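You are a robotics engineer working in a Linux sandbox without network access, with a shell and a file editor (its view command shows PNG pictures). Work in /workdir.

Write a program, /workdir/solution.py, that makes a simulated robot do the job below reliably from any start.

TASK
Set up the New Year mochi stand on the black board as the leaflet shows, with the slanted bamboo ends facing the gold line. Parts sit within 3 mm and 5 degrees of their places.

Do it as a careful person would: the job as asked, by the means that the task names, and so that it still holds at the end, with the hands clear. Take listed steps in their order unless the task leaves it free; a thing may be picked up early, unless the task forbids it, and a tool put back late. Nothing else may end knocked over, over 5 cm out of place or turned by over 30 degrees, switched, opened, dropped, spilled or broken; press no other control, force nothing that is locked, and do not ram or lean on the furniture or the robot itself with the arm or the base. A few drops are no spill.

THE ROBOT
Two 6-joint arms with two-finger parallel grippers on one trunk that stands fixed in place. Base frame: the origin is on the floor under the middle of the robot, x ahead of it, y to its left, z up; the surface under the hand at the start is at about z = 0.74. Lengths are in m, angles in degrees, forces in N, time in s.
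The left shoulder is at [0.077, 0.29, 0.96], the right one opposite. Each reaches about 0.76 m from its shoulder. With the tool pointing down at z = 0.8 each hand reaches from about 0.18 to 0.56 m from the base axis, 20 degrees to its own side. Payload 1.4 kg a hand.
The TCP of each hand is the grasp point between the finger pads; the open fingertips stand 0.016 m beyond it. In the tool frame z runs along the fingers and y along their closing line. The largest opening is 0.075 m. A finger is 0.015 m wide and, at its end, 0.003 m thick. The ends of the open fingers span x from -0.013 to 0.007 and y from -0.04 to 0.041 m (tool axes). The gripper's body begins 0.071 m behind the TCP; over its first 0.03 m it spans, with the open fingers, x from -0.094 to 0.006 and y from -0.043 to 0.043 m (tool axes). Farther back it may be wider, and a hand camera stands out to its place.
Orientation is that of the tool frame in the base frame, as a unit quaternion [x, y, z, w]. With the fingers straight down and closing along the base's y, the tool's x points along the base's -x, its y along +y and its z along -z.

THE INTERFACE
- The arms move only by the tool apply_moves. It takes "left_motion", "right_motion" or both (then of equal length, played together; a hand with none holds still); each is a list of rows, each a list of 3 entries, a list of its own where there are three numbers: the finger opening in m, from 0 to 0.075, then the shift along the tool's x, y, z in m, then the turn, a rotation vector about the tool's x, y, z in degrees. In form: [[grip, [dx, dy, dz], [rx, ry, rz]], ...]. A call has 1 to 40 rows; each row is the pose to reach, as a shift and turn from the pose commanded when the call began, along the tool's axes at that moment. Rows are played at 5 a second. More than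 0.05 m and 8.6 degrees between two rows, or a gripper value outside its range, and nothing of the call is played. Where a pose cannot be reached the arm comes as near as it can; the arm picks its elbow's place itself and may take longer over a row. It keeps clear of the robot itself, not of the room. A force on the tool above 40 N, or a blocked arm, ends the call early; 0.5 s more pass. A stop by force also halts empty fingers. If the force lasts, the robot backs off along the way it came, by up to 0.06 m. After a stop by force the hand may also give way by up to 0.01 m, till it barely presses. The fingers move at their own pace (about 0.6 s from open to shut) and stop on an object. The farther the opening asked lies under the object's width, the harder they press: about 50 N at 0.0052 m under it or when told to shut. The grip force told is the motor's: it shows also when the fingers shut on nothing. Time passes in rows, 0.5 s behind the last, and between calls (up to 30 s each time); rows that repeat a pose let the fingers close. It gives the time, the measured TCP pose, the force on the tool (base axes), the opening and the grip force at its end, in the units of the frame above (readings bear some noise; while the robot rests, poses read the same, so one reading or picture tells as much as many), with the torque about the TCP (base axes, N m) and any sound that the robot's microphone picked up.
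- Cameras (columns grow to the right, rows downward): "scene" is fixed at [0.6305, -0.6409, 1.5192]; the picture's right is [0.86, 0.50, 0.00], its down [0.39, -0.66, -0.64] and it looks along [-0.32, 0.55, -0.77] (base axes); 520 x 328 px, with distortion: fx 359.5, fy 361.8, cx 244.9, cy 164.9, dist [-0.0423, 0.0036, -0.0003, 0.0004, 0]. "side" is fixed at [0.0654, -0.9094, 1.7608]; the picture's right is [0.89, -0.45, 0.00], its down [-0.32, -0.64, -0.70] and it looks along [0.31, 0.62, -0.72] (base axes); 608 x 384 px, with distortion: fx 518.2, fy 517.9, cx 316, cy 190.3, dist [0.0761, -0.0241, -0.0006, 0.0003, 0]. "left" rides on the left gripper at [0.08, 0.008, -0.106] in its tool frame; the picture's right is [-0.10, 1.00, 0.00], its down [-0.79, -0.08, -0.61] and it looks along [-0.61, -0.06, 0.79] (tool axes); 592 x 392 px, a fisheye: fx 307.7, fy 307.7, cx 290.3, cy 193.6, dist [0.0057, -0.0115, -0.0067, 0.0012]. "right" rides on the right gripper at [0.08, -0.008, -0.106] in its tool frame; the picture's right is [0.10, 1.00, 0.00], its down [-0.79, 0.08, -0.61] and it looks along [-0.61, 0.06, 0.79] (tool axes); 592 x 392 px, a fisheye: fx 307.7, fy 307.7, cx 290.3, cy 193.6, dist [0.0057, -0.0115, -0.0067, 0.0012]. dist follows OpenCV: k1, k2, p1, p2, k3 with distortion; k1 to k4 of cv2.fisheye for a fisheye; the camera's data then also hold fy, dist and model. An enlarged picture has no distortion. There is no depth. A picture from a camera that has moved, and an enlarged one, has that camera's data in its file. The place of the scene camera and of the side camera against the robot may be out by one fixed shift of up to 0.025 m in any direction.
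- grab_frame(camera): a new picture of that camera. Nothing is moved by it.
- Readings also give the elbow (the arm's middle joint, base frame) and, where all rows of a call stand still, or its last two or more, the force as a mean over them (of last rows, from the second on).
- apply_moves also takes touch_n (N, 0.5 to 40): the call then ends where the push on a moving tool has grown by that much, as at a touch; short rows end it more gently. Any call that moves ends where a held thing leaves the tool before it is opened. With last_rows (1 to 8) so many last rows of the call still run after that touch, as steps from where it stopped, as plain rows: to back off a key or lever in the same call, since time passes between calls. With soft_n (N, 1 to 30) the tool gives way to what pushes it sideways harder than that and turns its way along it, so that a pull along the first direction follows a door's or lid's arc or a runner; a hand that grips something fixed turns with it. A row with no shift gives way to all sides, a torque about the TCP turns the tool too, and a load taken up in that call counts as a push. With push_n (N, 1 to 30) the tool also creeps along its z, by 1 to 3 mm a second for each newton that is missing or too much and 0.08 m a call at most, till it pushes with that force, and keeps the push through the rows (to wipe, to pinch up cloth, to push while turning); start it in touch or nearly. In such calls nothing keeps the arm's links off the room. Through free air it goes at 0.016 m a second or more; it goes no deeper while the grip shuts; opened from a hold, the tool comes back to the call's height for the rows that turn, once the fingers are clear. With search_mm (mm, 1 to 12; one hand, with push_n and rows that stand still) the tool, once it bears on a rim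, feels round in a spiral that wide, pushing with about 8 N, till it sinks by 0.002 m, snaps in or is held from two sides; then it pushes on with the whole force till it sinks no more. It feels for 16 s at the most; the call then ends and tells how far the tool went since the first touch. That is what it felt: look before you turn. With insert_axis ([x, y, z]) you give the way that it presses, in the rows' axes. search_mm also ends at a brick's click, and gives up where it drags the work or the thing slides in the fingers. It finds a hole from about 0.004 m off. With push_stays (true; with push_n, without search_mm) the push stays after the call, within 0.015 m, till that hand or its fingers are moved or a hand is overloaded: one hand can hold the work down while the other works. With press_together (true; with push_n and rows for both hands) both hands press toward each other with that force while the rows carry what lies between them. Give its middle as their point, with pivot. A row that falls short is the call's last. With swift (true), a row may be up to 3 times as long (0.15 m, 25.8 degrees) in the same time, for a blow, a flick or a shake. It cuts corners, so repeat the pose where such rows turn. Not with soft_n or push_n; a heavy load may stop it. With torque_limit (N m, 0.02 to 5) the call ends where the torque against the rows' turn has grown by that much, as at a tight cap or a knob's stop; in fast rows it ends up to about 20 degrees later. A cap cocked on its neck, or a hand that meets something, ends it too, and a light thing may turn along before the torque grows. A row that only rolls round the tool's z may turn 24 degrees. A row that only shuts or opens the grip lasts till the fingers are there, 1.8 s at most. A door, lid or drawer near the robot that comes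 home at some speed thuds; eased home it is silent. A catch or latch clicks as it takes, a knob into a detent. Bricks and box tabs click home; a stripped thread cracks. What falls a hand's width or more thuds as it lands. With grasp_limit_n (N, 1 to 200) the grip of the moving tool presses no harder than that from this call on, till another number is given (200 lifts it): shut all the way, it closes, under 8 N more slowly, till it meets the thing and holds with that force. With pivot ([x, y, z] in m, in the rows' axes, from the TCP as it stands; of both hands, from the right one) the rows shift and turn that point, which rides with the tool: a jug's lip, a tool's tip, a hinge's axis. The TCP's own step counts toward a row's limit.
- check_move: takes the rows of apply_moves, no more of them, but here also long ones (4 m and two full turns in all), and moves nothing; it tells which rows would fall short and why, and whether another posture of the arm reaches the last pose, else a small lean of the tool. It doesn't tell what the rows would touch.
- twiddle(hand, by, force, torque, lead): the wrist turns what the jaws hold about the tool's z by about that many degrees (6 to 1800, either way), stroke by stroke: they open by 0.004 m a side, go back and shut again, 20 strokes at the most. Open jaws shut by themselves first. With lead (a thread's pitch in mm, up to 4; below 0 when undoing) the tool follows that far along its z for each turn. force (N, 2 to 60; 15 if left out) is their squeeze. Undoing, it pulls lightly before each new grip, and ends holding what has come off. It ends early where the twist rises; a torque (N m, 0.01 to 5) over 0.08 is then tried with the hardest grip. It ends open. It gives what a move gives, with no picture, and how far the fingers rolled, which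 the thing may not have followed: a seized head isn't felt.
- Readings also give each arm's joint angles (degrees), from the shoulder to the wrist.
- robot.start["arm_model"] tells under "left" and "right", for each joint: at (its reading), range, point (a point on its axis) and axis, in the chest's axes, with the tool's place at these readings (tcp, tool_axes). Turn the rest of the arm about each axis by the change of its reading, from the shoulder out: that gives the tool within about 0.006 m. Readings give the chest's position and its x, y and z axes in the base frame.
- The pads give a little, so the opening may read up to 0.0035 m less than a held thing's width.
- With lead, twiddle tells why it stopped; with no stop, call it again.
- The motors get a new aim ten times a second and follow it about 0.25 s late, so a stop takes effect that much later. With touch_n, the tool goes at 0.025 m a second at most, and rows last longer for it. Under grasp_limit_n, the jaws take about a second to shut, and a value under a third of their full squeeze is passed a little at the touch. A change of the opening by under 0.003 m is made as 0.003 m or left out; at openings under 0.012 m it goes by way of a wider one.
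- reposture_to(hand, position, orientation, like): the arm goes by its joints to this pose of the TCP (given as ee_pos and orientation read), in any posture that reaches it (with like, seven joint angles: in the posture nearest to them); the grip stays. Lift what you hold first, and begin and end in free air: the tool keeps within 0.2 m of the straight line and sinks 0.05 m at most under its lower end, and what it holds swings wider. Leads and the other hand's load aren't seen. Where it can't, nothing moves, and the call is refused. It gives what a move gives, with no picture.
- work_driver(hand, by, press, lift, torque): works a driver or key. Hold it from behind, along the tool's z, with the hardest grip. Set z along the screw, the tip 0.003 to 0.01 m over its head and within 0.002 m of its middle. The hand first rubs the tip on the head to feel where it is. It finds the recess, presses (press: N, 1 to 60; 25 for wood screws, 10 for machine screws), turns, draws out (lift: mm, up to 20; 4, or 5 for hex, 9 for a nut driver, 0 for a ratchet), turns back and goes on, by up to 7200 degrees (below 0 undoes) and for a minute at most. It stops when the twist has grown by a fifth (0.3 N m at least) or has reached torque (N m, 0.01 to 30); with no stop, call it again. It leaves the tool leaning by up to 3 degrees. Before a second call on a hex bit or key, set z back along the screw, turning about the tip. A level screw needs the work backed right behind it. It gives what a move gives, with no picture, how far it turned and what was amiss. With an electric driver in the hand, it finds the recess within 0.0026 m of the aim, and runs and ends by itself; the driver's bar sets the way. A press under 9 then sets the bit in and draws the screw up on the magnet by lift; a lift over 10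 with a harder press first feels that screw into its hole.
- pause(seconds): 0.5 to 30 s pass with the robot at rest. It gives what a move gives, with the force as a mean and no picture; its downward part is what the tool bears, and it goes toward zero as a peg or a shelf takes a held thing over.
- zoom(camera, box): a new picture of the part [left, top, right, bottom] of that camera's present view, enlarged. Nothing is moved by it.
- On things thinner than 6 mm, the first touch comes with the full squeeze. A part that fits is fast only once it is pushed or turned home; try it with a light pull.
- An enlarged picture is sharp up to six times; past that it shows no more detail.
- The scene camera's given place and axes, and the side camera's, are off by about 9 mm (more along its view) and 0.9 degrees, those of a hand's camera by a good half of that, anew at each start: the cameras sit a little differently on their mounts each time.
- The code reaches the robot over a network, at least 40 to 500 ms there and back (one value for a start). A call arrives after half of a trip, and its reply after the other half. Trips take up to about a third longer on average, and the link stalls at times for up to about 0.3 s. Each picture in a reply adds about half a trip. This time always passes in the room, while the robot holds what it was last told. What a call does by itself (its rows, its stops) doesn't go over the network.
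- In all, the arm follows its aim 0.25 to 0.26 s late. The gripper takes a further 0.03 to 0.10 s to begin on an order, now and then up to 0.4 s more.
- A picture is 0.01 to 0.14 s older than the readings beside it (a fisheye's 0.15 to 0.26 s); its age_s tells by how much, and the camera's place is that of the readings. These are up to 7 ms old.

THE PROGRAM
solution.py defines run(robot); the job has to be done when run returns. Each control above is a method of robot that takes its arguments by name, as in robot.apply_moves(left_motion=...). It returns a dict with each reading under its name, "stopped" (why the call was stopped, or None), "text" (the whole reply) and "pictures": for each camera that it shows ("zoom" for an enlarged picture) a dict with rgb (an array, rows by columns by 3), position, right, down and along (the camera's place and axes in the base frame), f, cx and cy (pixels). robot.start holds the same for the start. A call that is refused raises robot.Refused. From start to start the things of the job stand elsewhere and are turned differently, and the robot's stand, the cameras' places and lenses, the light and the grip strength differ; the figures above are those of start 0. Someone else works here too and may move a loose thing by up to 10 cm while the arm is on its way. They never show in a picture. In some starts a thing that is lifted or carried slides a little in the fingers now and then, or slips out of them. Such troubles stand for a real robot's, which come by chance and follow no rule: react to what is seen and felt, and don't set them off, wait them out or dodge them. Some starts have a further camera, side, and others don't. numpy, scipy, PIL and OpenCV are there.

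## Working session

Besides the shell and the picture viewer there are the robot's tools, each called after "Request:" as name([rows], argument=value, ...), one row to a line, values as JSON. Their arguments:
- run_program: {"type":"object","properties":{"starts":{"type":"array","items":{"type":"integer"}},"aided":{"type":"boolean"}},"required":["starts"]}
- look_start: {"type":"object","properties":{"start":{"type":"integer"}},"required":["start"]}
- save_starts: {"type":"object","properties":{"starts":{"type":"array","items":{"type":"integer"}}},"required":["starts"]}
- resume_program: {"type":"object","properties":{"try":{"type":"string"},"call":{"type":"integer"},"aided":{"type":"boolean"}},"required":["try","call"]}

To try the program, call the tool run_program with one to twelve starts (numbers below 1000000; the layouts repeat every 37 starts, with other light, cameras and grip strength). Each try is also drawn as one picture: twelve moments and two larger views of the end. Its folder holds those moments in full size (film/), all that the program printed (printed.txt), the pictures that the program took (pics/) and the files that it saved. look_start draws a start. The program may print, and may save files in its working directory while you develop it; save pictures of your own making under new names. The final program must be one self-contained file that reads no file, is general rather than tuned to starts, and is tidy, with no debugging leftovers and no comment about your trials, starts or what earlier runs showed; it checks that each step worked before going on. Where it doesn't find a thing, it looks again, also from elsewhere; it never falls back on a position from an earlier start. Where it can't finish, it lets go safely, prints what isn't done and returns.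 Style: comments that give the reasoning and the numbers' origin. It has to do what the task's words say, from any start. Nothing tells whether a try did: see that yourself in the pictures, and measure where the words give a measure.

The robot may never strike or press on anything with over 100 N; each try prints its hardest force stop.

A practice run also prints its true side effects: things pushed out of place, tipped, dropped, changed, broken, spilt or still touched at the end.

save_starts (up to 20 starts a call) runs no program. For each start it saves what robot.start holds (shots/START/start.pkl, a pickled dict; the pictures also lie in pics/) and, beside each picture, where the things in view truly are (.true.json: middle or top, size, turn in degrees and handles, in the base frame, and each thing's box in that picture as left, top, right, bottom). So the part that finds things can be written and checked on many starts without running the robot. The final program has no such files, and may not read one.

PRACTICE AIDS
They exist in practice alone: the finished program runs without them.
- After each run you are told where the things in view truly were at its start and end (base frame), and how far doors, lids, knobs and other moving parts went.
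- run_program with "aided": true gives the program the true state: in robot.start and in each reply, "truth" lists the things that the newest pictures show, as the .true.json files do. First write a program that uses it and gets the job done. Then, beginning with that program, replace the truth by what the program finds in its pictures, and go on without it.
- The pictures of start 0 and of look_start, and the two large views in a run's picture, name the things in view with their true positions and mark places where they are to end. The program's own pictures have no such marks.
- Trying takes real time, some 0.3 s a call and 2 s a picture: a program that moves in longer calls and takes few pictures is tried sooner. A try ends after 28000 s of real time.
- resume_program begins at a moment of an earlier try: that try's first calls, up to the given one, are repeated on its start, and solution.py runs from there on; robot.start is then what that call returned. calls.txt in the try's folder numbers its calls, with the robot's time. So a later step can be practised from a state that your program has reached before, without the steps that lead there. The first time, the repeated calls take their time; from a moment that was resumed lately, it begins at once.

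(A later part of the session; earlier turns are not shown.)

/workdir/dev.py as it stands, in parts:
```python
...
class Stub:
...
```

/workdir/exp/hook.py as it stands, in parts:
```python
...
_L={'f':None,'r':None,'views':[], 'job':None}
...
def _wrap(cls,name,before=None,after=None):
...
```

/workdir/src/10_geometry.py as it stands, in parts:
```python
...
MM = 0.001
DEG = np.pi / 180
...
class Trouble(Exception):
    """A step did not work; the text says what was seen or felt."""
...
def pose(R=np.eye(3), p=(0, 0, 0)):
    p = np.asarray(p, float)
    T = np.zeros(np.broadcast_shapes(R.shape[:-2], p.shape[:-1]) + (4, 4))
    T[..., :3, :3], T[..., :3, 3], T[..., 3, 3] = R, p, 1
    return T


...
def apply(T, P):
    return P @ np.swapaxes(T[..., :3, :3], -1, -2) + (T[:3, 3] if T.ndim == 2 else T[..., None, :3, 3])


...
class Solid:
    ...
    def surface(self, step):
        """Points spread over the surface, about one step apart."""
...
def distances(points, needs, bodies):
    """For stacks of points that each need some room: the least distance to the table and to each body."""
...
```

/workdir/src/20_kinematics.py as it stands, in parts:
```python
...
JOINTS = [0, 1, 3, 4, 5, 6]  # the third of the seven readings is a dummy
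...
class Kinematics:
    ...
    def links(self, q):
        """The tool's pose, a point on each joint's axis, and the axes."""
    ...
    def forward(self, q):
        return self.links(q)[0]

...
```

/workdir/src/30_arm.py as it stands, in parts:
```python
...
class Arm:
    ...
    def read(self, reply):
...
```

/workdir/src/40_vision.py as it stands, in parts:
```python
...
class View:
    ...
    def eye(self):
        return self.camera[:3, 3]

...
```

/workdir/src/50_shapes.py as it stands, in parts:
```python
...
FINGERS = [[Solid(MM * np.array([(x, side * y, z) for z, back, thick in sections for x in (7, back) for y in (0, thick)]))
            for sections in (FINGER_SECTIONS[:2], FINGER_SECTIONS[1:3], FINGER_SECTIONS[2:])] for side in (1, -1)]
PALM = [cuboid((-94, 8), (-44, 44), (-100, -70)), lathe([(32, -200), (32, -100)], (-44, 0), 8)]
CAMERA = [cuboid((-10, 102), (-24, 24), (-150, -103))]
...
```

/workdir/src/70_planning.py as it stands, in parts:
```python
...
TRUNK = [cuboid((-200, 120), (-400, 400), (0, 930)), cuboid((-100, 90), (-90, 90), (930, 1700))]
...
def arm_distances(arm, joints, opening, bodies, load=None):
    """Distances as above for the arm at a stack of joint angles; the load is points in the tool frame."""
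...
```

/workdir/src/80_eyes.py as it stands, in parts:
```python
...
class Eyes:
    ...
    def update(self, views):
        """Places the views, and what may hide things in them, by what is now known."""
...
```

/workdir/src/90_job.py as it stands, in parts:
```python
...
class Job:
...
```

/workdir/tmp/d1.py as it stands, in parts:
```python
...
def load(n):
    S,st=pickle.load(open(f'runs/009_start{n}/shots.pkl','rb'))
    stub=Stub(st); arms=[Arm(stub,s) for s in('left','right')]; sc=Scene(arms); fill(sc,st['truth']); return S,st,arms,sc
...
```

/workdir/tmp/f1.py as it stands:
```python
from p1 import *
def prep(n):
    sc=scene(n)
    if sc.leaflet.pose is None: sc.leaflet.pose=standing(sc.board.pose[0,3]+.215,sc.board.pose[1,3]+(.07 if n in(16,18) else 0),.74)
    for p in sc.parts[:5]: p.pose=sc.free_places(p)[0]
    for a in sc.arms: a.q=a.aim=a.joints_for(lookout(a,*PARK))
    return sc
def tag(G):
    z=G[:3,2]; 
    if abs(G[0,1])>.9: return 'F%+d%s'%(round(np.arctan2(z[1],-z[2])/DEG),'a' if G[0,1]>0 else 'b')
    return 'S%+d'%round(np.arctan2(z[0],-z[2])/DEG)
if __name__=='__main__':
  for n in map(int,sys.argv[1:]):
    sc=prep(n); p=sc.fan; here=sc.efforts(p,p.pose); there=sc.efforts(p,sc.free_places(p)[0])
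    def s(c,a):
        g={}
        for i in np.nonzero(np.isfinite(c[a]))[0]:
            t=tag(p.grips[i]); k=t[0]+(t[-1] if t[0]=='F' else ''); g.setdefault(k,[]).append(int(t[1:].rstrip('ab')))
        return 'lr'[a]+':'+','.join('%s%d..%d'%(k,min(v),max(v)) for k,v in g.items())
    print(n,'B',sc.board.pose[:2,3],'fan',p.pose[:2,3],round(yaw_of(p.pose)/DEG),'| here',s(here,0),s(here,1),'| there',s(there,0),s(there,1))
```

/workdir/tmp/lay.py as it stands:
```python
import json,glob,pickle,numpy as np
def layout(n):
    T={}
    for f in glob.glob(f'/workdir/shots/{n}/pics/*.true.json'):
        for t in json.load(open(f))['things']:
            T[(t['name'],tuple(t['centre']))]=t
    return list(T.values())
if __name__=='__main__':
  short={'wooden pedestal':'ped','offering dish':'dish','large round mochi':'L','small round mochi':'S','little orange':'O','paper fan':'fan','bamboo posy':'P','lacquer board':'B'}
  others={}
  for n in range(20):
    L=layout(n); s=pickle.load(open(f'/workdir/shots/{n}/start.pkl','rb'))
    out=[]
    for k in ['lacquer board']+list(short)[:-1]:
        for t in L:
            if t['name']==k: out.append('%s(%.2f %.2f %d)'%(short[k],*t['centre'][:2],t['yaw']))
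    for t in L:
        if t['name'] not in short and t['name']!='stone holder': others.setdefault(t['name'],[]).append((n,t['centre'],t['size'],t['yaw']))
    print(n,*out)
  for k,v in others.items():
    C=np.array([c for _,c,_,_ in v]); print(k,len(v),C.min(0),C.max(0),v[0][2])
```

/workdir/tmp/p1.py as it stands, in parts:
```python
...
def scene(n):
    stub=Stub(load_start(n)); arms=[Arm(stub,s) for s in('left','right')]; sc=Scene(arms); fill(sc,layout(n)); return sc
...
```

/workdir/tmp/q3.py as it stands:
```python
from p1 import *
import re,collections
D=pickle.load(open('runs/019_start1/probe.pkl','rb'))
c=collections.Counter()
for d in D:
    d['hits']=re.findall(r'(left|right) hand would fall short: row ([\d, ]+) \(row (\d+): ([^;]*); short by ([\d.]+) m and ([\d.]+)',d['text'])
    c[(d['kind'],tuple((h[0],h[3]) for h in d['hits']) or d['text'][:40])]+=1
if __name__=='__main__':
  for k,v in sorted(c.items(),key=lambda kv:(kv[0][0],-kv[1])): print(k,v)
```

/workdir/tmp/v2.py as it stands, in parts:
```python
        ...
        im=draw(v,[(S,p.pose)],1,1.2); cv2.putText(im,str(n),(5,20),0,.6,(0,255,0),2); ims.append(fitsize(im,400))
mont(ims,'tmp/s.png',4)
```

```bash
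cd /workdir; cat > tmp/q4.py <<'E'
from q3 import *
sc=scene(1); L,R=sc.arms
for a in (L,R): a.errors=np.zeros(30)
def segs(a,qq):
    T,P,_=a.kin.links(qq)
    return dict(upper=(P[1],P[2]),fore=(P[2],P[3]),wrist=(P[3],P[4]),roll=(P[4],apply(T,np.array([-0.044,0,-0.1]))))
def groups(a,qq,g):
    T=a.kin.forward(qq); S={k:('seg',np.linspace(*v,25)) for k,v in segs(a,qq).items()}
    S['fing']=('sol',np.vstack([apply(T@pose(p=(0,s*g/2,0)),FP[i]) for i,s in enumerate((1,-1))]))
    S['palm']=('sol',apply(T,PP)); S['cam']=('sol',apply(T,CP)); return S
FP=[np.vstack([s.surface(5*MM) for s in f]) for f in FINGERS]; PP=PALM[0].surface(8*MM); CP=CAMERA[0].surface(8*MM)
from scipy.spatial import cKDTree
def pairs(ql,qr,gl,gr):
    A,B=groups(L,ql,gl),groups(R,qr,gr); out={}
    for b,(_,pb) in B.items():
        t=cKDTree(pb)
        for a,(_,pa) in A.items():
            k=tuple(sorted((a,b))); out[k]=min(out.get(k,9),t.query(pa)[0].min())
    return out
if __name__=='__main__':
  clear=[];hit=[]
  for d in D:
    if d['kind']==2: continue
    H=[h for h in d['hits'] if 'other arm' in h[3]]
    if len(H)!=len(d['hits']): continue
    first=min([int(h[2]) for h in H],default=41)
    if first>8:
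        clear.append(pairs(d['PL'][first-2],d['PR'][first-2],d['gl'],d['gr']))
    if 13<first<41: hit.append(pairs(d['PL'][first-1],d['PR'][first-1],d['gl'],d['gr']))
  pickle.dump((clear,hit),open('tmp/ch.pkl','wb'))
  print(len(clear),len(hit))
  for k in sorted(clear[0]):
    v=np.sort([c[k] for c in clear])/MM; print(k,np.round(v[:8]))
E
python3 tmp/q4.py
```

```text
358 77
('cam', 'cam') [0. 1. 1. 1. 1. 1. 1. 1.]
('cam', 'fing') [0. 0. 0. 1. 1. 1. 1. 1.]
('cam', 'fore') [31. 38. 48. 57. 60. 67. 68. 68.]
('cam', 'palm') [0. 0. 1. 1. 1. 1. 1. 1.]
('cam', 'roll') [1. 1. 2. 3. 3. 3. 3. 7.]
('cam', 'upper') [ 84. 109. 120. 144. 151. 152. 156. 157.]
('cam', 'wrist') [13. 16. 19. 20. 21. 22. 24. 27.]
('fing', 'fing') [0. 0. 0. 0. 0. 0. 0. 0.]
('fing', 'fore') [27. 32. 47. 48. 50. 54. 54. 57.]
('fing', 'palm') [0. 0. 0. 0. 0. 0. 0. 0.]
('fing', 'roll') [1. 1. 1. 1. 1. 1. 1. 2.]
('fing', 'upper') [120. 130. 134. 134. 143. 145. 152. 156.]
('fing', 'wrist') [35. 36. 37. 38. 38. 40. 40. 40.]
('fore', 'fore') [115. 135. 143. 145. 145. 146. 147. 150.]
('fore', 'palm') [35. 44. 53. 54. 64. 66. 66. 66.]
('fore', 'roll') [100. 105. 114. 119. 120. 120. 120. 121.]
('fore', 'upper') [145. 171. 183. 187. 193. 218. 218. 220.]
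('fore', 'wrist') [103. 119. 123. 128. 130. 130. 131. 131.]
('palm', 'palm') [0. 1. 1. 1. 1. 1. 1. 1.]
('palm', 'roll') [1. 3. 3. 3. 5. 7. 7. 8.]
('palm', 'upper') [132. 134. 137. 137. 143. 148. 156. 158.]
('palm', 'wrist') [28. 33. 33. 38. 39. 41. 43. 43.]
('roll', 'roll') [56. 56. 56. 59. 66. 69. 69. 69.]
('roll', 'upper') [151. 161. 174. 185. 186. 188. 189. 200.]
('roll', 'wrist') [84. 90. 95. 95. 95. 96. 98. 99.]
('upper', 'upper') [282. 318. 332. 339. 348. 348. 350. 351.]
('upper', 'wrist') [145. 161. 171. 174. 181. 187. 188. 208.]
('wrist', 'wrist') [ 91. 106. 106. 109. 114. 114. 115. 116.]
```

```bash
cd /workdir; cat > tmp/q5.py <<'E'
import pickle,numpy as np
clear,hit=pickle.load(open('tmp/ch.pkl','rb'))
keys=[k for k in sorted(clear[0]) if any(x in k for x in('fore','upper','wrist')) or k==('roll','roll')]
th={k:np.sort([c[k] for c in clear])[2] for k in keys}
for h in hit:
    r=sorted(((h[k]-th[k])*1000,k,h[k]*1000) for k in keys)[:3]
    print(' | '.join('%s-%s %.0f (%+.0f)'%(*k,v,e) for e,k,v in r))
E
python3 tmp/q5.py | sort
```

```text
cam-fore 46 (-2) | cam-wrist 36 (+17) | fore-wrist 151 (+28)
cam-wrist 10 (-8) | fore-fore 159 (+16) | cam-fore 78 (+30)
cam-wrist 17 (-2) | roll-wrist 122 (+27) | palm-wrist 62 (+28)
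cam-wrist 17 (-2) | wrist-wrist 112 (+6) | roll-wrist 110 (+15)
cam-wrist 18 (-1) | cam-fore 85 (+37) | palm-wrist 79 (+46)
cam-wrist 22 (+3) | cam-fore 75 (+27) | roll-wrist 162 (+67)
cam-wrist 23 (+4) | roll-wrist 118 (+23) | wrist-wrist 137 (+31)
cam-wrist 32 (+13) | cam-fore 89 (+40) | palm-wrist 94 (+61)
cam-wrist 33 (+14) | cam-fore 80 (+32) | palm-wrist 84 (+51)
cam-wrist 52 (+33) | cam-fore 103 (+55) | wrist-wrist 203 (+97)
fing-fore 26 (-21) | fing-upper 117 (-17) | fore-palm 43 (-10)
fing-fore 49 (+2) | fore-roll 118 (+4) | fore-palm 60 (+7)
fing-fore 50 (+3) | fing-wrist 49 (+12) | fore-palm 69 (+17)
fing-fore 54 (+8) | roll-wrist 104 (+9) | wrist-wrist 119 (+13)
fing-upper 140 (+6) | palm-upper 153 (+16) | cam-fore 65 (+17)
fing-wrist 35 (-3) | fing-fore 52 (+6) | fore-palm 62 (+9)
fing-wrist 36 (-1) | palm-wrist 60 (+27) | roll-wrist 130 (+35)
fing-wrist 38 (+1) | fing-fore 55 (+9) | roll-wrist 113 (+18)
fing-wrist 38 (+1) | roll-roll 70 (+14) | palm-wrist 50 (+16)
fing-wrist 38 (+1) | roll-wrist 109 (+14) | cam-wrist 39 (+20)
fing-wrist 39 (+2) | fore-roll 121 (+7) | fore-wrist 136 (+13)
fing-wrist 39 (+2) | palm-wrist 42 (+9) | roll-roll 66 (+10)
fing-wrist 42 (+5) | fing-fore 56 (+9) | fore-palm 67 (+14)
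fing-wrist 43 (+5) | roll-roll 76 (+19) | roll-wrist 122 (+28)
fing-wrist 43 (+6) | roll-roll 69 (+12) | palm-wrist 47 (+13)
fing-wrist 44 (+7) | roll-wrist 104 (+9) | palm-wrist 49 (+16)
fing-wrist 46 (+9) | palm-wrist 48 (+15) | roll-wrist 120 (+25)
fing-wrist 47 (+9) | palm-wrist 61 (+28) | roll-wrist 133 (+38)
fing-wrist 48 (+11) | palm-wrist 51 (+18) | roll-wrist 117 (+22)
fing-wrist 49 (+12) | cam-fore 81 (+33) | cam-upper 168 (+48)
fing-wrist 49 (+12) | palm-wrist 47 (+14) | roll-wrist 117 (+22)
fing-wrist 49 (+12) | roll-roll 81 (+25) | roll-wrist 122 (+28)
fing-wrist 51 (+14) | roll-wrist 115 (+20) | wrist-wrist 137 (+31)
fing-wrist 52 (+14) | roll-roll 86 (+30) | roll-wrist 130 (+35)
fing-wrist 53 (+16) | fore-wrist 140 (+17) | fore-fore 164 (+21)
fing-wrist 67 (+29) | roll-wrist 151 (+56) | palm-wrist 91 (+57)
fing-wrist 71 (+34) | roll-roll 119 (+63) | roll-wrist 170 (+75)
fing-wrist 90 (+53) | roll-wrist 151 (+56) | roll-roll 114 (+57)
fing-wrist 96 (+59) | upper-upper 404 (+72) | roll-wrist 169 (+74)
fore-fore 112 (-32) | fore-wrist 100 (-23) | fore-roll 102 (-12)
fore-fore 144 (+1) | fore-wrist 128 (+5) | fore-upper 190 (+7)
fore-fore 145 (+1) | roll-wrist 110 (+15) | fing-wrist 54 (+17)
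fore-fore 153 (+9) | roll-wrist 115 (+20) | fore-wrist 144 (+21)
fore-fore 167 (+24) | roll-wrist 121 (+26) | wrist-wrist 133 (+27)
fore-fore 168 (+25) | roll-wrist 134 (+39) | wrist-wrist 146 (+40)
fore-fore 182 (+38) | wrist-wrist 148 (+41) | roll-wrist 137 (+42)
fore-palm 32 (-20) | fore-roll 97 (-17) | fing-fore 30 (-17)
fore-palm 52 (-0) | fore-roll 120 (+5) | palm-wrist 52 (+19)
fore-roll 127 (+13) | fore-palm 69 (+16) | roll-wrist 112 (+17)
fore-upper 232 (+49) | upper-upper 389 (+57) | upper-wrist 229 (+58)
fore-wrist 115 (-9) | fore-roll 115 (+0) | wrist-wrist 109 (+3)
fore-wrist 126 (+3) | roll-wrist 99 (+4) | fing-wrist 44 (+6)
fore-wrist 135 (+12) | palm-wrist 49 (+15) | fing-wrist 57 (+19)
fore-wrist 139 (+15) | wrist-wrist 129 (+23) | fore-roll 139 (+24)
palm-wrist 25 (-9) | fing-wrist 33 (-4) | roll-wrist 91 (-4)
palm-wrist 33 (-1) | roll-wrist 96 (+1) | roll-roll 66 (+9)
palm-wrist 37 (+3) | roll-wrist 102 (+7) | fing-wrist 47 (+10)
palm-wrist 71 (+37) | fing-wrist 81 (+44) | fore-wrist 170 (+46)
palm-wrist 71 (+38) | roll-wrist 134 (+39) | fing-wrist 76 (+39)
roll-roll 56 (-1) | fing-wrist 37 (-0) | roll-wrist 99 (+4)
roll-roll 76 (+20) | roll-wrist 123 (+28) | palm-wrist 62 (+28)
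roll-upper 157 (-17) | upper-wrist 157 (-14) | fore-palm 51 (-2)
roll-wrist 101 (+6) | fing-wrist 45 (+8) | palm-wrist 44 (+11)
roll-wrist 101 (+6) | wrist-wrist 116 (+9) | roll-roll 72 (+16)
roll-wrist 102 (+7) | palm-wrist 45 (+12) | fore-fore 161 (+18)
roll-wrist 107 (+12) | fing-wrist 52 (+14) | palm-wrist 51 (+17)
roll-wrist 108 (+13) | roll-roll 75 (+18) | palm-wrist 59 (+26)
roll-wrist 110 (+15) | palm-wrist 50 (+17) | fore-fore 164 (+20)
roll-wrist 89 (-6) | fing-wrist 40 (+3) | palm-wrist 37 (+4)
roll-wrist 93 (-1) | roll-roll 55 (-1) | palm-wrist 43 (+10)
roll-wrist 94 (-1) | fing-wrist 41 (+4) | palm-wrist 37 (+4)
upper-upper 280 (-52) | cam-fore 77 (+29) | fore-upper 216 (+33)
upper-upper 380 (+48) | roll-wrist 175 (+80) | palm-wrist 122 (+89)
wrist-wrist 113 (+7) | roll-wrist 107 (+12) | palm-wrist 51 (+18)
wrist-wrist 114 (+8) | roll-wrist 104 (+9) | roll-roll 65 (+9)
wrist-wrist 121 (+15) | fore-wrist 141 (+18) | roll-wrist 114 (+19)
wrist-wrist 134 (+28) | cam-wrist 54 (+35) | roll-wrist 130 (+35)
```

```bash
cd /workdir; cat > tmp/q6.py <<'E'
from q4 import *
for run,qr in (('017_start16',[19.8, 44.7, 0.0, 61.9, 57.0, 52.4, -66.6]),('017_start1',[65.8, 52.1, 0.0, 84.6, -22.4, 122.5, 19.5])):
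    m=pickle.load(open(f'runs/{run}/moves.pkl','rb'))[-1]; qr=np.array(qr)[JOINTS]*DEG
    for i,q in list(enumerate(m['path']))[-12:]:
        p=pairs(q,qr,.075,.003); print(i+1,np.round(q/DEG),np.round(L.kin.forward(q)[:3,3],3),' '.join('%s-%s %.0f'%(*k,v/MM) for k,v in sorted(p.items(),key=lambda kv:kv[1]) if any(x in k for x in('fore','upper','wrist')))[:170])
    print(np.round(m['q1']/DEG,1),np.round(m['at1']/DEG,1))
E
python3 tmp/q6.py
```

```text
17 [ 14.  10.  97.  44. 101.  10.] [0.45  0.228 0.973] palm-wrist 284 fing-wrist 285 fing-fore 306 fore-palm 319 roll-wrist 349 cam-wrist 350 cam-fore 356 fore-roll 369 wrist-wrist 369 fore-wrist 369 fore-fore 393 fing-upper 
18 [ 20.  12.  97.  40. 102.  11.] [0.456 0.186 0.97 ] fing-wrist 249 palm-wrist 250 fing-fore 262 fore-palm 276 cam-wrist 314 roll-wrist 315 cam-fore 322 fore-roll 331 wrist-wrist 333 fore-wrist 333 fore-fore 362 fing-upper 
19 [ 26.  14.  96.  37. 103.  12.] [0.457 0.143 0.967] fing-wrist 205 palm-wrist 218 fing-fore 220 fore-palm 235 cam-wrist 280 roll-wrist 285 cam-fore 290 fore-roll 294 wrist-wrist 299 fore-wrist 300 fore-fore 332 fing-upper 
20 [ 31.  15.  96.  34. 104.  13.] [0.453 0.1   0.965] fing-wrist 164 fing-fore 181 palm-wrist 184 fore-palm 196 cam-wrist 250 roll-wrist 251 fore-roll 260 cam-fore 261 fore-wrist 269 wrist-wrist 269 fore-fore 305 fing-upper 
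21 [ 36.  17.  95.  32. 105.  14.] [0.445 0.059 0.962] fing-wrist 129 fing-fore 148 palm-wrist 149 fore-palm 163 roll-wrist 220 cam-wrist 226 fore-roll 229 cam-fore 236 fore-wrist 242 wrist-wrist 245 fore-fore 281 fing-upper 
22 [ 41.  18.  95.  29. 106.  14.] [0.432 0.019 0.96 ] fing-wrist 107 palm-wrist 124 fing-fore 124 fore-palm 136 roll-wrist 197 fore-roll 204 cam-wrist 210 cam-fore 214 fore-wrist 219 wrist-wrist 227 fore-fore 260 fing-upper 
23 [ 46.  19.  94.  26. 106.  15.] [ 0.417 -0.017  0.957] fing-wrist 102 fing-fore 105 palm-wrist 112 fore-palm 116 roll-wrist 182 fore-roll 184 cam-fore 196 fore-wrist 199 cam-wrist 203 wrist-wrist 217 fing-upper 224 palm-upper
24 [ 50.  21.  94.  24. 107.  16.] [ 0.4   -0.05   0.956] fing-fore 92 fore-palm 101 fing-wrist 110 palm-wrist 117 fore-roll 167 roll-wrist 177 fore-wrist 183 cam-fore 183 fing-upper 189 palm-upper 193 cam-wrist 205 wrist-wrist 
25 [ 54.  22.  93.  22. 108.  17.] [ 0.381 -0.08   0.954] fing-fore 84 fore-palm 89 fing-wrist 117 palm-wrist 123 fore-roll 155 fing-upper 158 palm-upper 161 fore-wrist 170 cam-fore 173 roll-wrist 181 cam-upper 199 roll-upper 20
26 [ 58.  23.  93.  20. 108.  17.] [ 0.362 -0.105  0.952] fing-fore 80 fore-palm 81 fing-wrist 119 palm-wrist 127 fing-upper 131 palm-upper 134 fore-roll 146 fore-wrist 160 cam-fore 166 cam-upper 181 roll-upper 183 upper-wrist 1
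27 [ 61.  24.  93.  18. 109.  18.] [ 0.344 -0.127  0.951] fore-palm 76 fing-fore 78 fing-upper 110 palm-upper 111 fing-wrist 123 palm-wrist 134 fore-roll 140 fore-wrist 153 cam-fore 161 roll-upper 166 cam-upper 166 upper-wrist 1
28 [ 64.  25.  92.  17. 109.  18.] [ 0.327 -0.145  0.95 ] fore-palm 74 fing-fore 78 fing-upper 92 palm-upper 94 fing-wrist 132 fore-roll 136 palm-wrist 146 fore-wrist 149 roll-upper 153 cam-upper 153 upper-wrist 157 cam-fore 159
[ 58.9  22.9  93.4  19.9 109.   16.4] [ 59.5  23.7  92.7  19.3 108.1  17.7]
13 [  2.  27.  75.  52. 101.   9.] [0.518 0.309 0.974] cam-wrist 161 cam-fore 205 cam-upper 209 palm-upper 211 fing-wrist 217 upper-wrist 218 roll-upper 218 palm-wrist 221 fore-palm 225 fore-upper 237 fing-fore 237 fing-upper
14 [  8.  28.  74.  49. 102.  10.] [0.532 0.262 0.97 ] cam-wrist 146 cam-fore 183 cam-upper 205 palm-upper 206 fing-wrist 207 palm-wrist 210 upper-wrist 212 roll-upper 212 fore-palm 215 fing-fore 227 fore-upper 230 fing-upper
15 [ 14.  30.  73.  46. 103.  11.] [0.541 0.213 0.967] cam-wrist 135 cam-fore 162 palm-wrist 197 fing-wrist 197 palm-upper 202 cam-upper 202 upper-wrist 207 roll-upper 207 fore-palm 209 fing-fore 220 fore-upper 222 fing-upper
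16 [ 19.  31.  72.  44. 104.  12.] [0.545 0.163 0.964] cam-wrist 129 cam-fore 144 palm-wrist 191 fing-wrist 196 palm-upper 198 cam-upper 199 upper-wrist 201 roll-upper 201 fore-palm 205 fore-upper 214 fing-fore 218 fing-upper
17 [ 25.  33.  71.  41. 105.  13.] [0.543 0.114 0.961] cam-wrist 124 cam-fore 132 palm-wrist 192 cam-upper 196 palm-upper 196 upper-wrist 196 roll-upper 197 fing-wrist 200 fore-palm 204 fore-upper 206 fing-fore 217 fore-fore 
18 [ 30.  34.  71.  38. 106.  15.] [0.536 0.067 0.958] cam-wrist 121 cam-fore 127 upper-wrist 192 roll-upper 192 cam-upper 194 palm-upper 196 palm-wrist 197 fore-upper 198 fore-palm 203 fore-fore 205 fore-wrist 208 fing-wrist
19 [ 35.  36.  70.  36. 107.  16.] [0.526 0.022 0.955] cam-wrist 119 cam-fore 121 upper-wrist 187 fore-fore 188 roll-upper 189 fore-upper 191 cam-upper 192 fore-wrist 196 palm-upper 196 fore-palm 204 palm-wrist 207 fore-roll 
20 [ 39.  37.  69.  34. 108.  17.] [ 0.511 -0.02   0.953] cam-fore 118 cam-wrist 119 fore-fore 172 upper-wrist 183 fore-upper 185 fore-wrist 186 roll-upper 187 cam-upper 191 palm-upper 198 fore-palm 208 fore-roll 215 palm-wrist 
21 [ 44.  38.  68.  31. 109.  17.] [ 0.495 -0.057  0.951] cam-fore 119 cam-wrist 123 fore-fore 157 fore-wrist 179 upper-wrist 179 fore-upper 180 roll-upper 186 cam-upper 191 palm-upper 201 fore-roll 214 fore-palm 215 palm-wrist 
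22 [ 47.  39.  68.  30. 109.  18.] [ 0.478 -0.09   0.95 ] cam-fore 122 cam-wrist 132 fore-fore 142 fore-wrist 174 fore-upper 176 upper-wrist 176 roll-upper 185 cam-upper 191 palm-upper 204 fore-roll 210 fore-palm 215 palm-wrist 
23 [ 50.  40.  67.  28. 110.  19.] [ 0.461 -0.117  0.948] cam-fore 125 fore-fore 129 cam-wrist 142 fore-upper 172 fore-wrist 172 upper-wrist 174 roll-upper 185 cam-upper 191 fore-roll 199 palm-upper 207 fore-palm 211 palm-wrist 
24 [ 53.  41.  67.  27. 111.  19.] [ 0.446 -0.14   0.947] fore-fore 118 cam-fore 129 cam-wrist 153 fore-wrist 161 fore-upper 162 upper-wrist 172 cam-upper 186 roll-upper 186 fore-roll 190 fore-palm 208 palm-upper 210 palm-wrist 
[ 53.4  39.7  68.   25.2 110.2  19. ] [ 53.1  40.9  67.3  27.  110.4  19.5]
```

```bash
cd /workdir; cat > tmp/q7.py <<'E'
from q4 import *
C=[];H=[]
for d in D:
    if d['kind']!=2: continue
    hs=[h for h in d['hits'] if 'body' in h[3]]
    if len(hs)!=len(d['hits']): continue
    first=min([int(h[2]) for h in hs],default=41)
    for i in range(12,first-1): C.append(groups(L,d['PL'][i],d['gl']))
    if first<41 and first>13: H.append(groups(L,d['PL'][first-1],d['gl']))
import matplotlib; matplotlib.use('Agg'); import matplotlib.pyplot as plt
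fig,ax=plt.subplots(2,4,figsize=(20,9))
for j,ks in enumerate((('fing','palm'),('cam',),('roll','wrist'),('fore',))):
    P=np.vstack([c[k][1][::3] for c in C for k in ks]); P=P[P[:,0]<.25]
    a=P[np.abs(P[:,1])<.08]; ax[0,j].plot(a[:,0],a[:,2],',',c='g'); ax[0,j].set_title(str(ks)); ax[0,j].grid()
    a=P[P[:,2]<1.0]; ax[1,j].plot(a[:,0],a[:,1],',',c='g'); ax[1,j].grid()
plt.tight_layout(); plt.savefig('tmp/s.png',dpi=70)
tr=[(np.eye(4),TRUNK)]
print(len(H),np.sort([min(distances(h[k][1],0.04 if h[k][0]=='seg' else 0,tr)[1] for k in h if k!='upper') for h in H]))
E
python3 tmp/q7.py 2>&1 | tail -5
```

```text
Traceback (most recent call last):
  File "/workdir/tmp/q7.py", line 10, in <module>
    import matplotlib; matplotlib.use('Agg'); import matplotlib.pyplot as plt
    ^^^^^^^^^^^^^^^^^
ModuleNotFoundError: No module named 'matplotlib'
```

```bash
cd /workdir; python3 - <<'E'
s=open('tmp/q7.py').read()
i=s.index('import matplotlib'); j=s.index('tr=[')
s=s[:i]+'''for ks in (('fing','palm'),('cam',),('roll','wrist'),('fore',)):
    P=np.vstack([c[k][1] for c in C for k in ks]); print(ks)
    for z in np.arange(.75,1.3,.05):
        row=[]
        for y in np.arange(-.2,.3,.05):
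            a=P[(np.abs(P[:,1]-y)<.025)&(np.abs(P[:,2]-z)<.025)]; row.append('%4.0f'%(a[:,0].min()/MM) if len(a) else '   .')
        print('%.2f'%z,*row)
'''+s[j:]
open('tmp/q7.py','w').write(s)
E
python3 tmp/q7.py
```

```text
('fing', 'palm')
0.75    .    .  234  216    .    .    .  272  186    .
0.80  198  172  171  165  163  165  165  166  180  191
0.85  155  143  120  115   85  121  124  100  137  186
0.90  106   85   81   74   73  111   56   55   93   99
0.95   18   11   29   67   69   62   40   33   42   72
1.00  -26   -4   20   42   29   -5   -7  -24   -4   32
1.05  -16   15    4   28   14   -6  -15  -32  -35   10
1.10    7    3    9   26   15   15  -10  -25   -6   27
1.15   19    6   21   18   25   26    8   46   18   22
1.20   58   45   50   36  100   76   70   57   89  130
1.25    .   86    .    .    .  116  200  243    .    .
('cam',)
0.75    .    .  129  133    .  163  156  243    .    .
0.80  178  144  137  137  168  157  157  221    .    .
0.85  144  152   48   43   56   83   65   54   60   92
0.90  154  -35  -32   34    8   -3    9  -28  -45   58
0.95   84  -63  -58  -45   19  -12  -30  -60  -60  -40
1.00  -11  -41  -78  -75   12   -5  -25  -59  -48   -7
1.05  -19  -22  -50  -58   23  -15  -16  -43  -20  -29
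1.10  252   21  -70  -58  -22   16  -13  -27  -15  -13
1.15    .   65  -40  -22  -20   29   23  -14   -8  -13
1.20    .  172    6   17   17  101  108   41   35   37
1.25    .    .    .    .  111    .  268    .  143    .
('roll', 'wrist')
0.75    .    .    .    .    .    .    .    .    .    .
0.80    .    .    .    .    .    .    .    .    .    .
0.85    .  213    .  201  195  245  248    .    .    .
0.90  285  150  147  155  134  162  207  209  227  276
0.95  149  130  143   42  135  151  160  148  210  246
1.00  139   64   62   27   27  104  100   61  129  114
1.05   31   15   44   37   27   73   52   46  106   98
1.10  208    9   44   29   26   31   31  -10   -9   76
1.15    .   11   12   26   30   32   29    1   -2   19
1.20    .  126   32   27   30   70   35   33   25   25
1.25    .    .   65   29   30  119  108   51   37   60
('fore',)
0.75    .    .    .    .    .    .    .    .    .    .
0.80    .    .    .    .    .    .    .    .    .    .
0.85    .    .    .    .    .    .    .    .    .    .
0.90    .    .    .    .    .    .    .  209    .    .
0.95    .    .  140  138  144  150  148  207    .    .
1.00    .  192  153  129  123  121  110   96  124    .
1.05    .  127  120   47   27  112   71   69   93   91
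1.10    .  108   63   53   31   32   45   46   66   66
1.15    .  102   13   18   24   30   35   42   18 -112
1.20    .  194  119   40   31   35   37   37   26  -67
1.25    .    .  102   29   30   32   38   42   38   43
78 [-0.108 -0.106 -0.105 -0.105 -0.069 -0.067 -0.062 -0.058 -0.056 -0.054 -0.052 -0.047 -0.046 -0.045 -0.042 -0.041 -0.04  -0.036 -0.035 -0.034 -0.032 -0.031 -0.029 -0.029 -0.026 -0.024 -0.024 -0.024
 -0.021 -0.021 -0.018 -0.018 -0.018 -0.017 -0.016 -0.016 -0.012 -0.011 -0.011 -0.01  -0.01  -0.009 -0.009 -0.009 -0.007 -0.006 -0.001  0.001  0.003  0.008  0.009  0.01   0.01   0.01   0.011  0.011
  0.011  0.011  0.012  0.012  0.012  0.013  0.019  0.019  0.022  0.022  0.023  0.025  0.025  0.026  0.026  0.026  0.027  0.029  0.037  0.04   0.04   0.04 ]
```

```bash
cd /workdir; cat > tmp/q8.py <<'E'
from q4 import *
tr=[(np.eye(4),TRUNK)]
rows=[]
for d in D:
    if d['kind']!=2: continue
    hs=[h for h in d['hits'] if 'body' in h[3]]
    if len(hs)!=len(d['hits']) or not hs: continue
    first=int(hs[0][2])
    if first>13:
        q=d['PL'][first-1]; g=groups(L,q,d['gl']); T=L.kin.forward(q)
        m=arm_distances(L,q[None],d['gl'],tr)[0,1]
        low=min((g[k][1][i] for k in('fing','palm','cam') for i in [np.argmin(g[k][1][:,0])]),key=lambda p:p[0])
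        rows.append((m,np.round(q/DEG),T[:3,3],low))
for r in sorted(rows,key=lambda r:-r[0])[:30]: print('%.0f'%(r[0]/MM),*r[1:])
E
python3 tmp/q8.py
```

```text
40 [ 54. -28. 131.  78. 150.  37.] [0.231 0.287 1.018] [0.053 0.275 1.057]
40 [ 27. -33. 138.  57. 106.  16.] [0.218 0.257 0.936] [0.065 0.234 1.033]
36 [  6. -10. 139.  51.  90.  -4.] [0.219 0.286 0.872] [0.115 0.28  0.975]
31 [ 50. -34. 142.  44.  90.   4.] [0.182 0.146 0.926] [0.058 0.247 1.014]
29 [ 27. -29. 135.  68.  55. -27.] [0.138 0.171 0.957] [0.076 0.291 1.016]
26 [ 35. -59. 136.  78.  85. -11.] [0.122 0.249 0.974] [-0.003  0.347  1.065]
25 [ 65.  14. 128.  13.  94. -27.] [0.234 0.002 0.826] [ 0.162 -0.053  0.938]
25 [ 31. -46. 133.  80.  91.   4.] [0.13  0.26  0.972] [0.    0.296 1.095]
24 [ 51. -48. 134.  79. 100.  10.] [0.13  0.245 0.973] [-0.004  0.305  1.083]
22 [ 10. -28. 132.  80.  87.  34.] [0.148 0.251 0.957] [0.055 0.235 1.068]
20 [ 55.  -6. 135.  49.  90. -33.] [0.188 0.157 0.873] [0.142 0.166 0.972]
20 [ 26.  -9. 149.  34.  52. -72.] [0.204 0.154 0.841] [0.143 0.127 0.949]
19 [ 66.  45.  84.  53.  90. -46.] [ 0.252 -0.05   0.8  ] [ 0.177 -0.122  0.869]
18 [ 48.  -5. 145.  23.  77. -40.] [0.212 0.113 0.835] [0.145 0.052 0.935]
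13 [ 58.  22. 107.  52.  85.  16.] [0.194 0.034 0.857] [0.113 0.086 0.968]
13 [ 63.  23. 149. -51.  87. -22.] [ 0.246 -0.056  0.812] [ 0.151 -0.066  0.906]
12 [ -9. -48. 136.  79.  88.  16.] [0.143 0.294 0.963] [0.007 0.274 1.084]
11 [69. 40. 77. 68. 92. -1.] [ 0.2   -0.045  0.871] [0.141 0.029 1.028]
9 [ 69.  59.  61.  33. 119.  55.] [ 0.314 -0.219  0.806] [ 0.141 -0.207  0.863]
6 [69. 52. 56. 79. 92. 24.] [ 0.194 -0.089  0.868] [ 0.107 -0.047  0.979]
6 [ 71.  24. 116.   6.  96. -24.] [ 0.234 -0.095  0.831] [ 0.153 -0.129  0.945]
3 [ 56.  21. 126.  11.  70.   6.] [ 0.204 -0.021  0.808] [0.132 0.091 0.869]
3 [ 22. -23. 160.  19.  54.  44.] [0.176 0.122 0.876] [0.059 0.216 0.98 ]
3 [ 68.  36.  93.  53.  91. -48.] [ 0.229 -0.024  0.824] [ 0.13  -0.083  0.879]
3 [ 68.  27. 108.  42.  89. -76.] [ 0.235 -0.018  0.826] [ 0.132 -0.032  0.926]
2 [ 52. -11. 141.  39.  96.  24.] [0.184 0.139 0.864] [0.055 0.179 0.987]
1 [ 47. -15. 155.  21.  86. -76.] [0.237 0.159 0.833] [0.13  0.133 0.927]
1 [ 63.  10. 133.  11.  79. -74.] [ 0.232 -0.014  0.835] [0.129 0.008 0.934]
-1 [ 59.  31. 116.  -1. 101.  71.] [ 0.291 -0.107  0.805] [ 0.131 -0.061  0.881]
-1 [ 53.  -0. 153. -24. 119.  58.] [0.313 0.047 0.866] [0.131 0.06  0.868]
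```

```bash
cd /workdir; cat tmp/rv.py; cat tmp/f3.py; cat >> exp/hook.py <<'E'
def _snap():
    j=_L['job']; sc=j.scene
    S=dict(n=_L['r'].n,arms=[{k:(sc.parts.index(v) if k=='load' and v is not None else v) for k,v in a.__dict__.items() if k not in('robot','kin')} for a in j.arms],
           things=[{k:v for k,v in t.__dict__.items() if k in('pose','done','tries','doubts')} for t in (sc.board,sc.leaflet,sc.holder,*sc.parts)])
    _L.setdefault('snaps',[]).append(pickle.loads(pickle.dumps(S))); pickle.dump(_L['snaps'],open('snaps.pkl','wb'))
_wrap(Scene,'plan',before=lambda *a,**k:_snap()); _wrap(Job,'watch',before=lambda *a,**k:_snap())
_T1=Trouble.__init__
def _T2(self,*a): _snap(); _T1(self,*a)
Trouble.__init__=_T2
E
cat > tmp/snap.py <<'E'
from p1 import *
def snap(run,n=None):
    S=pickle.load(open(f'/workdir/runs/{run}/snaps.pkl','rb')); S=S[-1] if n is None else [s for s in S if s['n']==n][0]
    st=pickle.load(open(f'/workdir/runs/{run}/views.pkl','rb'))[1]
    job=Job(Stub(st)); sc=job.scene
    for a,d in zip(job.arms,S['arms']):
        a.__dict__.update(d); a.load=None if d['load'] is None else sc.parts[d['load']]
    for t,d in zip((sc.board,sc.leaflet,sc.holder,*sc.parts),S['things']): t.__dict__.update(d)
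    return job
E
```

```text
import sys; sys.path.insert(0,'/workdir/tmp'); sys.path.insert(0,'/workdir')
from dev import *
_SC={}
class Run:
    def __init__(s,name):
        s.V,st=pickle.load(open(f'/workdir/runs/{name}/views.pkl','rb')); s.stub=Stub(st)
        s.arms=[Arm(s.stub,x) for x in('left','right')]; s.sc=Scene(s.arms); s.eyes=Eyes(s.stub,s.sc); s.by={v['n']:v for v in s.V}
    def view(s,n):
        d=s.by[n]; a=s.arms[d['side']=='right']; o=s.sc.other(a); sc=s.sc
        a.q,a.aim,a.width,a.errors,a.drift=d['q'],d['q']+d['lag'],d['opening'],d['errors'],d['drift']; o.q,o.aim,o.width,o.errors=d['other']; o.drift=np.eye(4)
        for t,T in zip((sc.board,sc.leaflet,sc.holder,*sc.parts),d['poses']): t.pose=T
        return s.eyes.update([HandView(d['pic'],a)])[0]
    def part(s,name): return [p for p in s.sc.parts if p.name==name][0]
    def img(s,n,names=(),scale=1):
        v=s.view(n); im=draw(v,[(t.shape,t.pose) for t in s.sc.things() if t.name in names],scale,1); cv2.putText(im,str(n),(5,20),0,.6,(0,255,0),2); return im
TN={'pedestal':('wooden pedestal',0),'dish':('offering dish',0),'large mochi':('large round mochi',0),'small mochi':('small round mochi',0),'orange':('little orange',90),'fan':('paper fan',90),'posy':('bamboo posy',90)}
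def truth(R,n,part):
    """true pose (upright) of the part in the scene frame of view n"""
    B=[t for v in R.V for t in v['truth'] or [] if t['name']=='lacquer board'][0]; B=standing(B['centre'][0]-.006,B['centre'][1],.762)
    G=R.sc.board.pose@inv(B); c=[t for t in R.by[n]['truth'] if t['name']==TN[part.name][0]]
    if not c: return None
    t=min(c,key=lambda t:np.linalg.norm(apply(G,np.array(t['centre']))-part.pose[:3,3]))
    return G@standing(*t['centre'][:2],t['centre'][2]-t['size'][2]/2 if t.get('tilt',0) else t['foot_top_z'][0],(t['yaw']+TN[part.name][1])*DEG)
from f1 import *
for n in map(int,sys.argv[1:]):
    sc=prep(n); p=sc.fan; t0=time.time()
    try: m=sc.plan(p)
    except Trouble as e: print(n,'FAIL'); continue
    out=[n,'%.0fs'%(time.time()-t0),m.arm.side[0],tag(m.grip),'%.1f'%m.cost]
    a=m.arm
    if m.taker:
        t=m.taker; out+=['at %.2f %.2f %.2f %d'%(*m.goal[:3,3],yaw_of(m.goal)/DEG),desc(m.arm,m.goal@m.grip),t.arm.side[0],tag(t.grip),desc(t.arm,m.goal@t.grip),'gap %.0f'%(min(sc.passing(p,m,t),sc.passing(p,t,m))/MM)]
    job=Job.__new__(Job); job.scene=sc; job.arms=sc.arms
    def go(arm,T): arm.q=arm.aim=arm.joints_for(T); out.append('| watch %s face %.2f'%(desc(arm,T),abs(unit(apply(p.pose,p.middle)-(T@arm.seat())[:3,3])@p.pose[:3,0])))
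    job.go=go
    for mv,G in ([(m,m.goal),(m.taker,None)] if m.taker else [(m,None)]):
        G=shifted(sc.free_places(p)[0],.039*UP) if G is None else G
        for a in sc.arms: a.q=a.aim=a.joints_for(lookout(a,*PARK))
        a=mv.arm; a.q=a.aim=a.joints_for(G@mv.grip); a.grip=mv.width; p.pose=G
        try: job.watch(sc.other(a),p)
        except Trouble as e: out.append(e)
    print(*out,flush=True)
```

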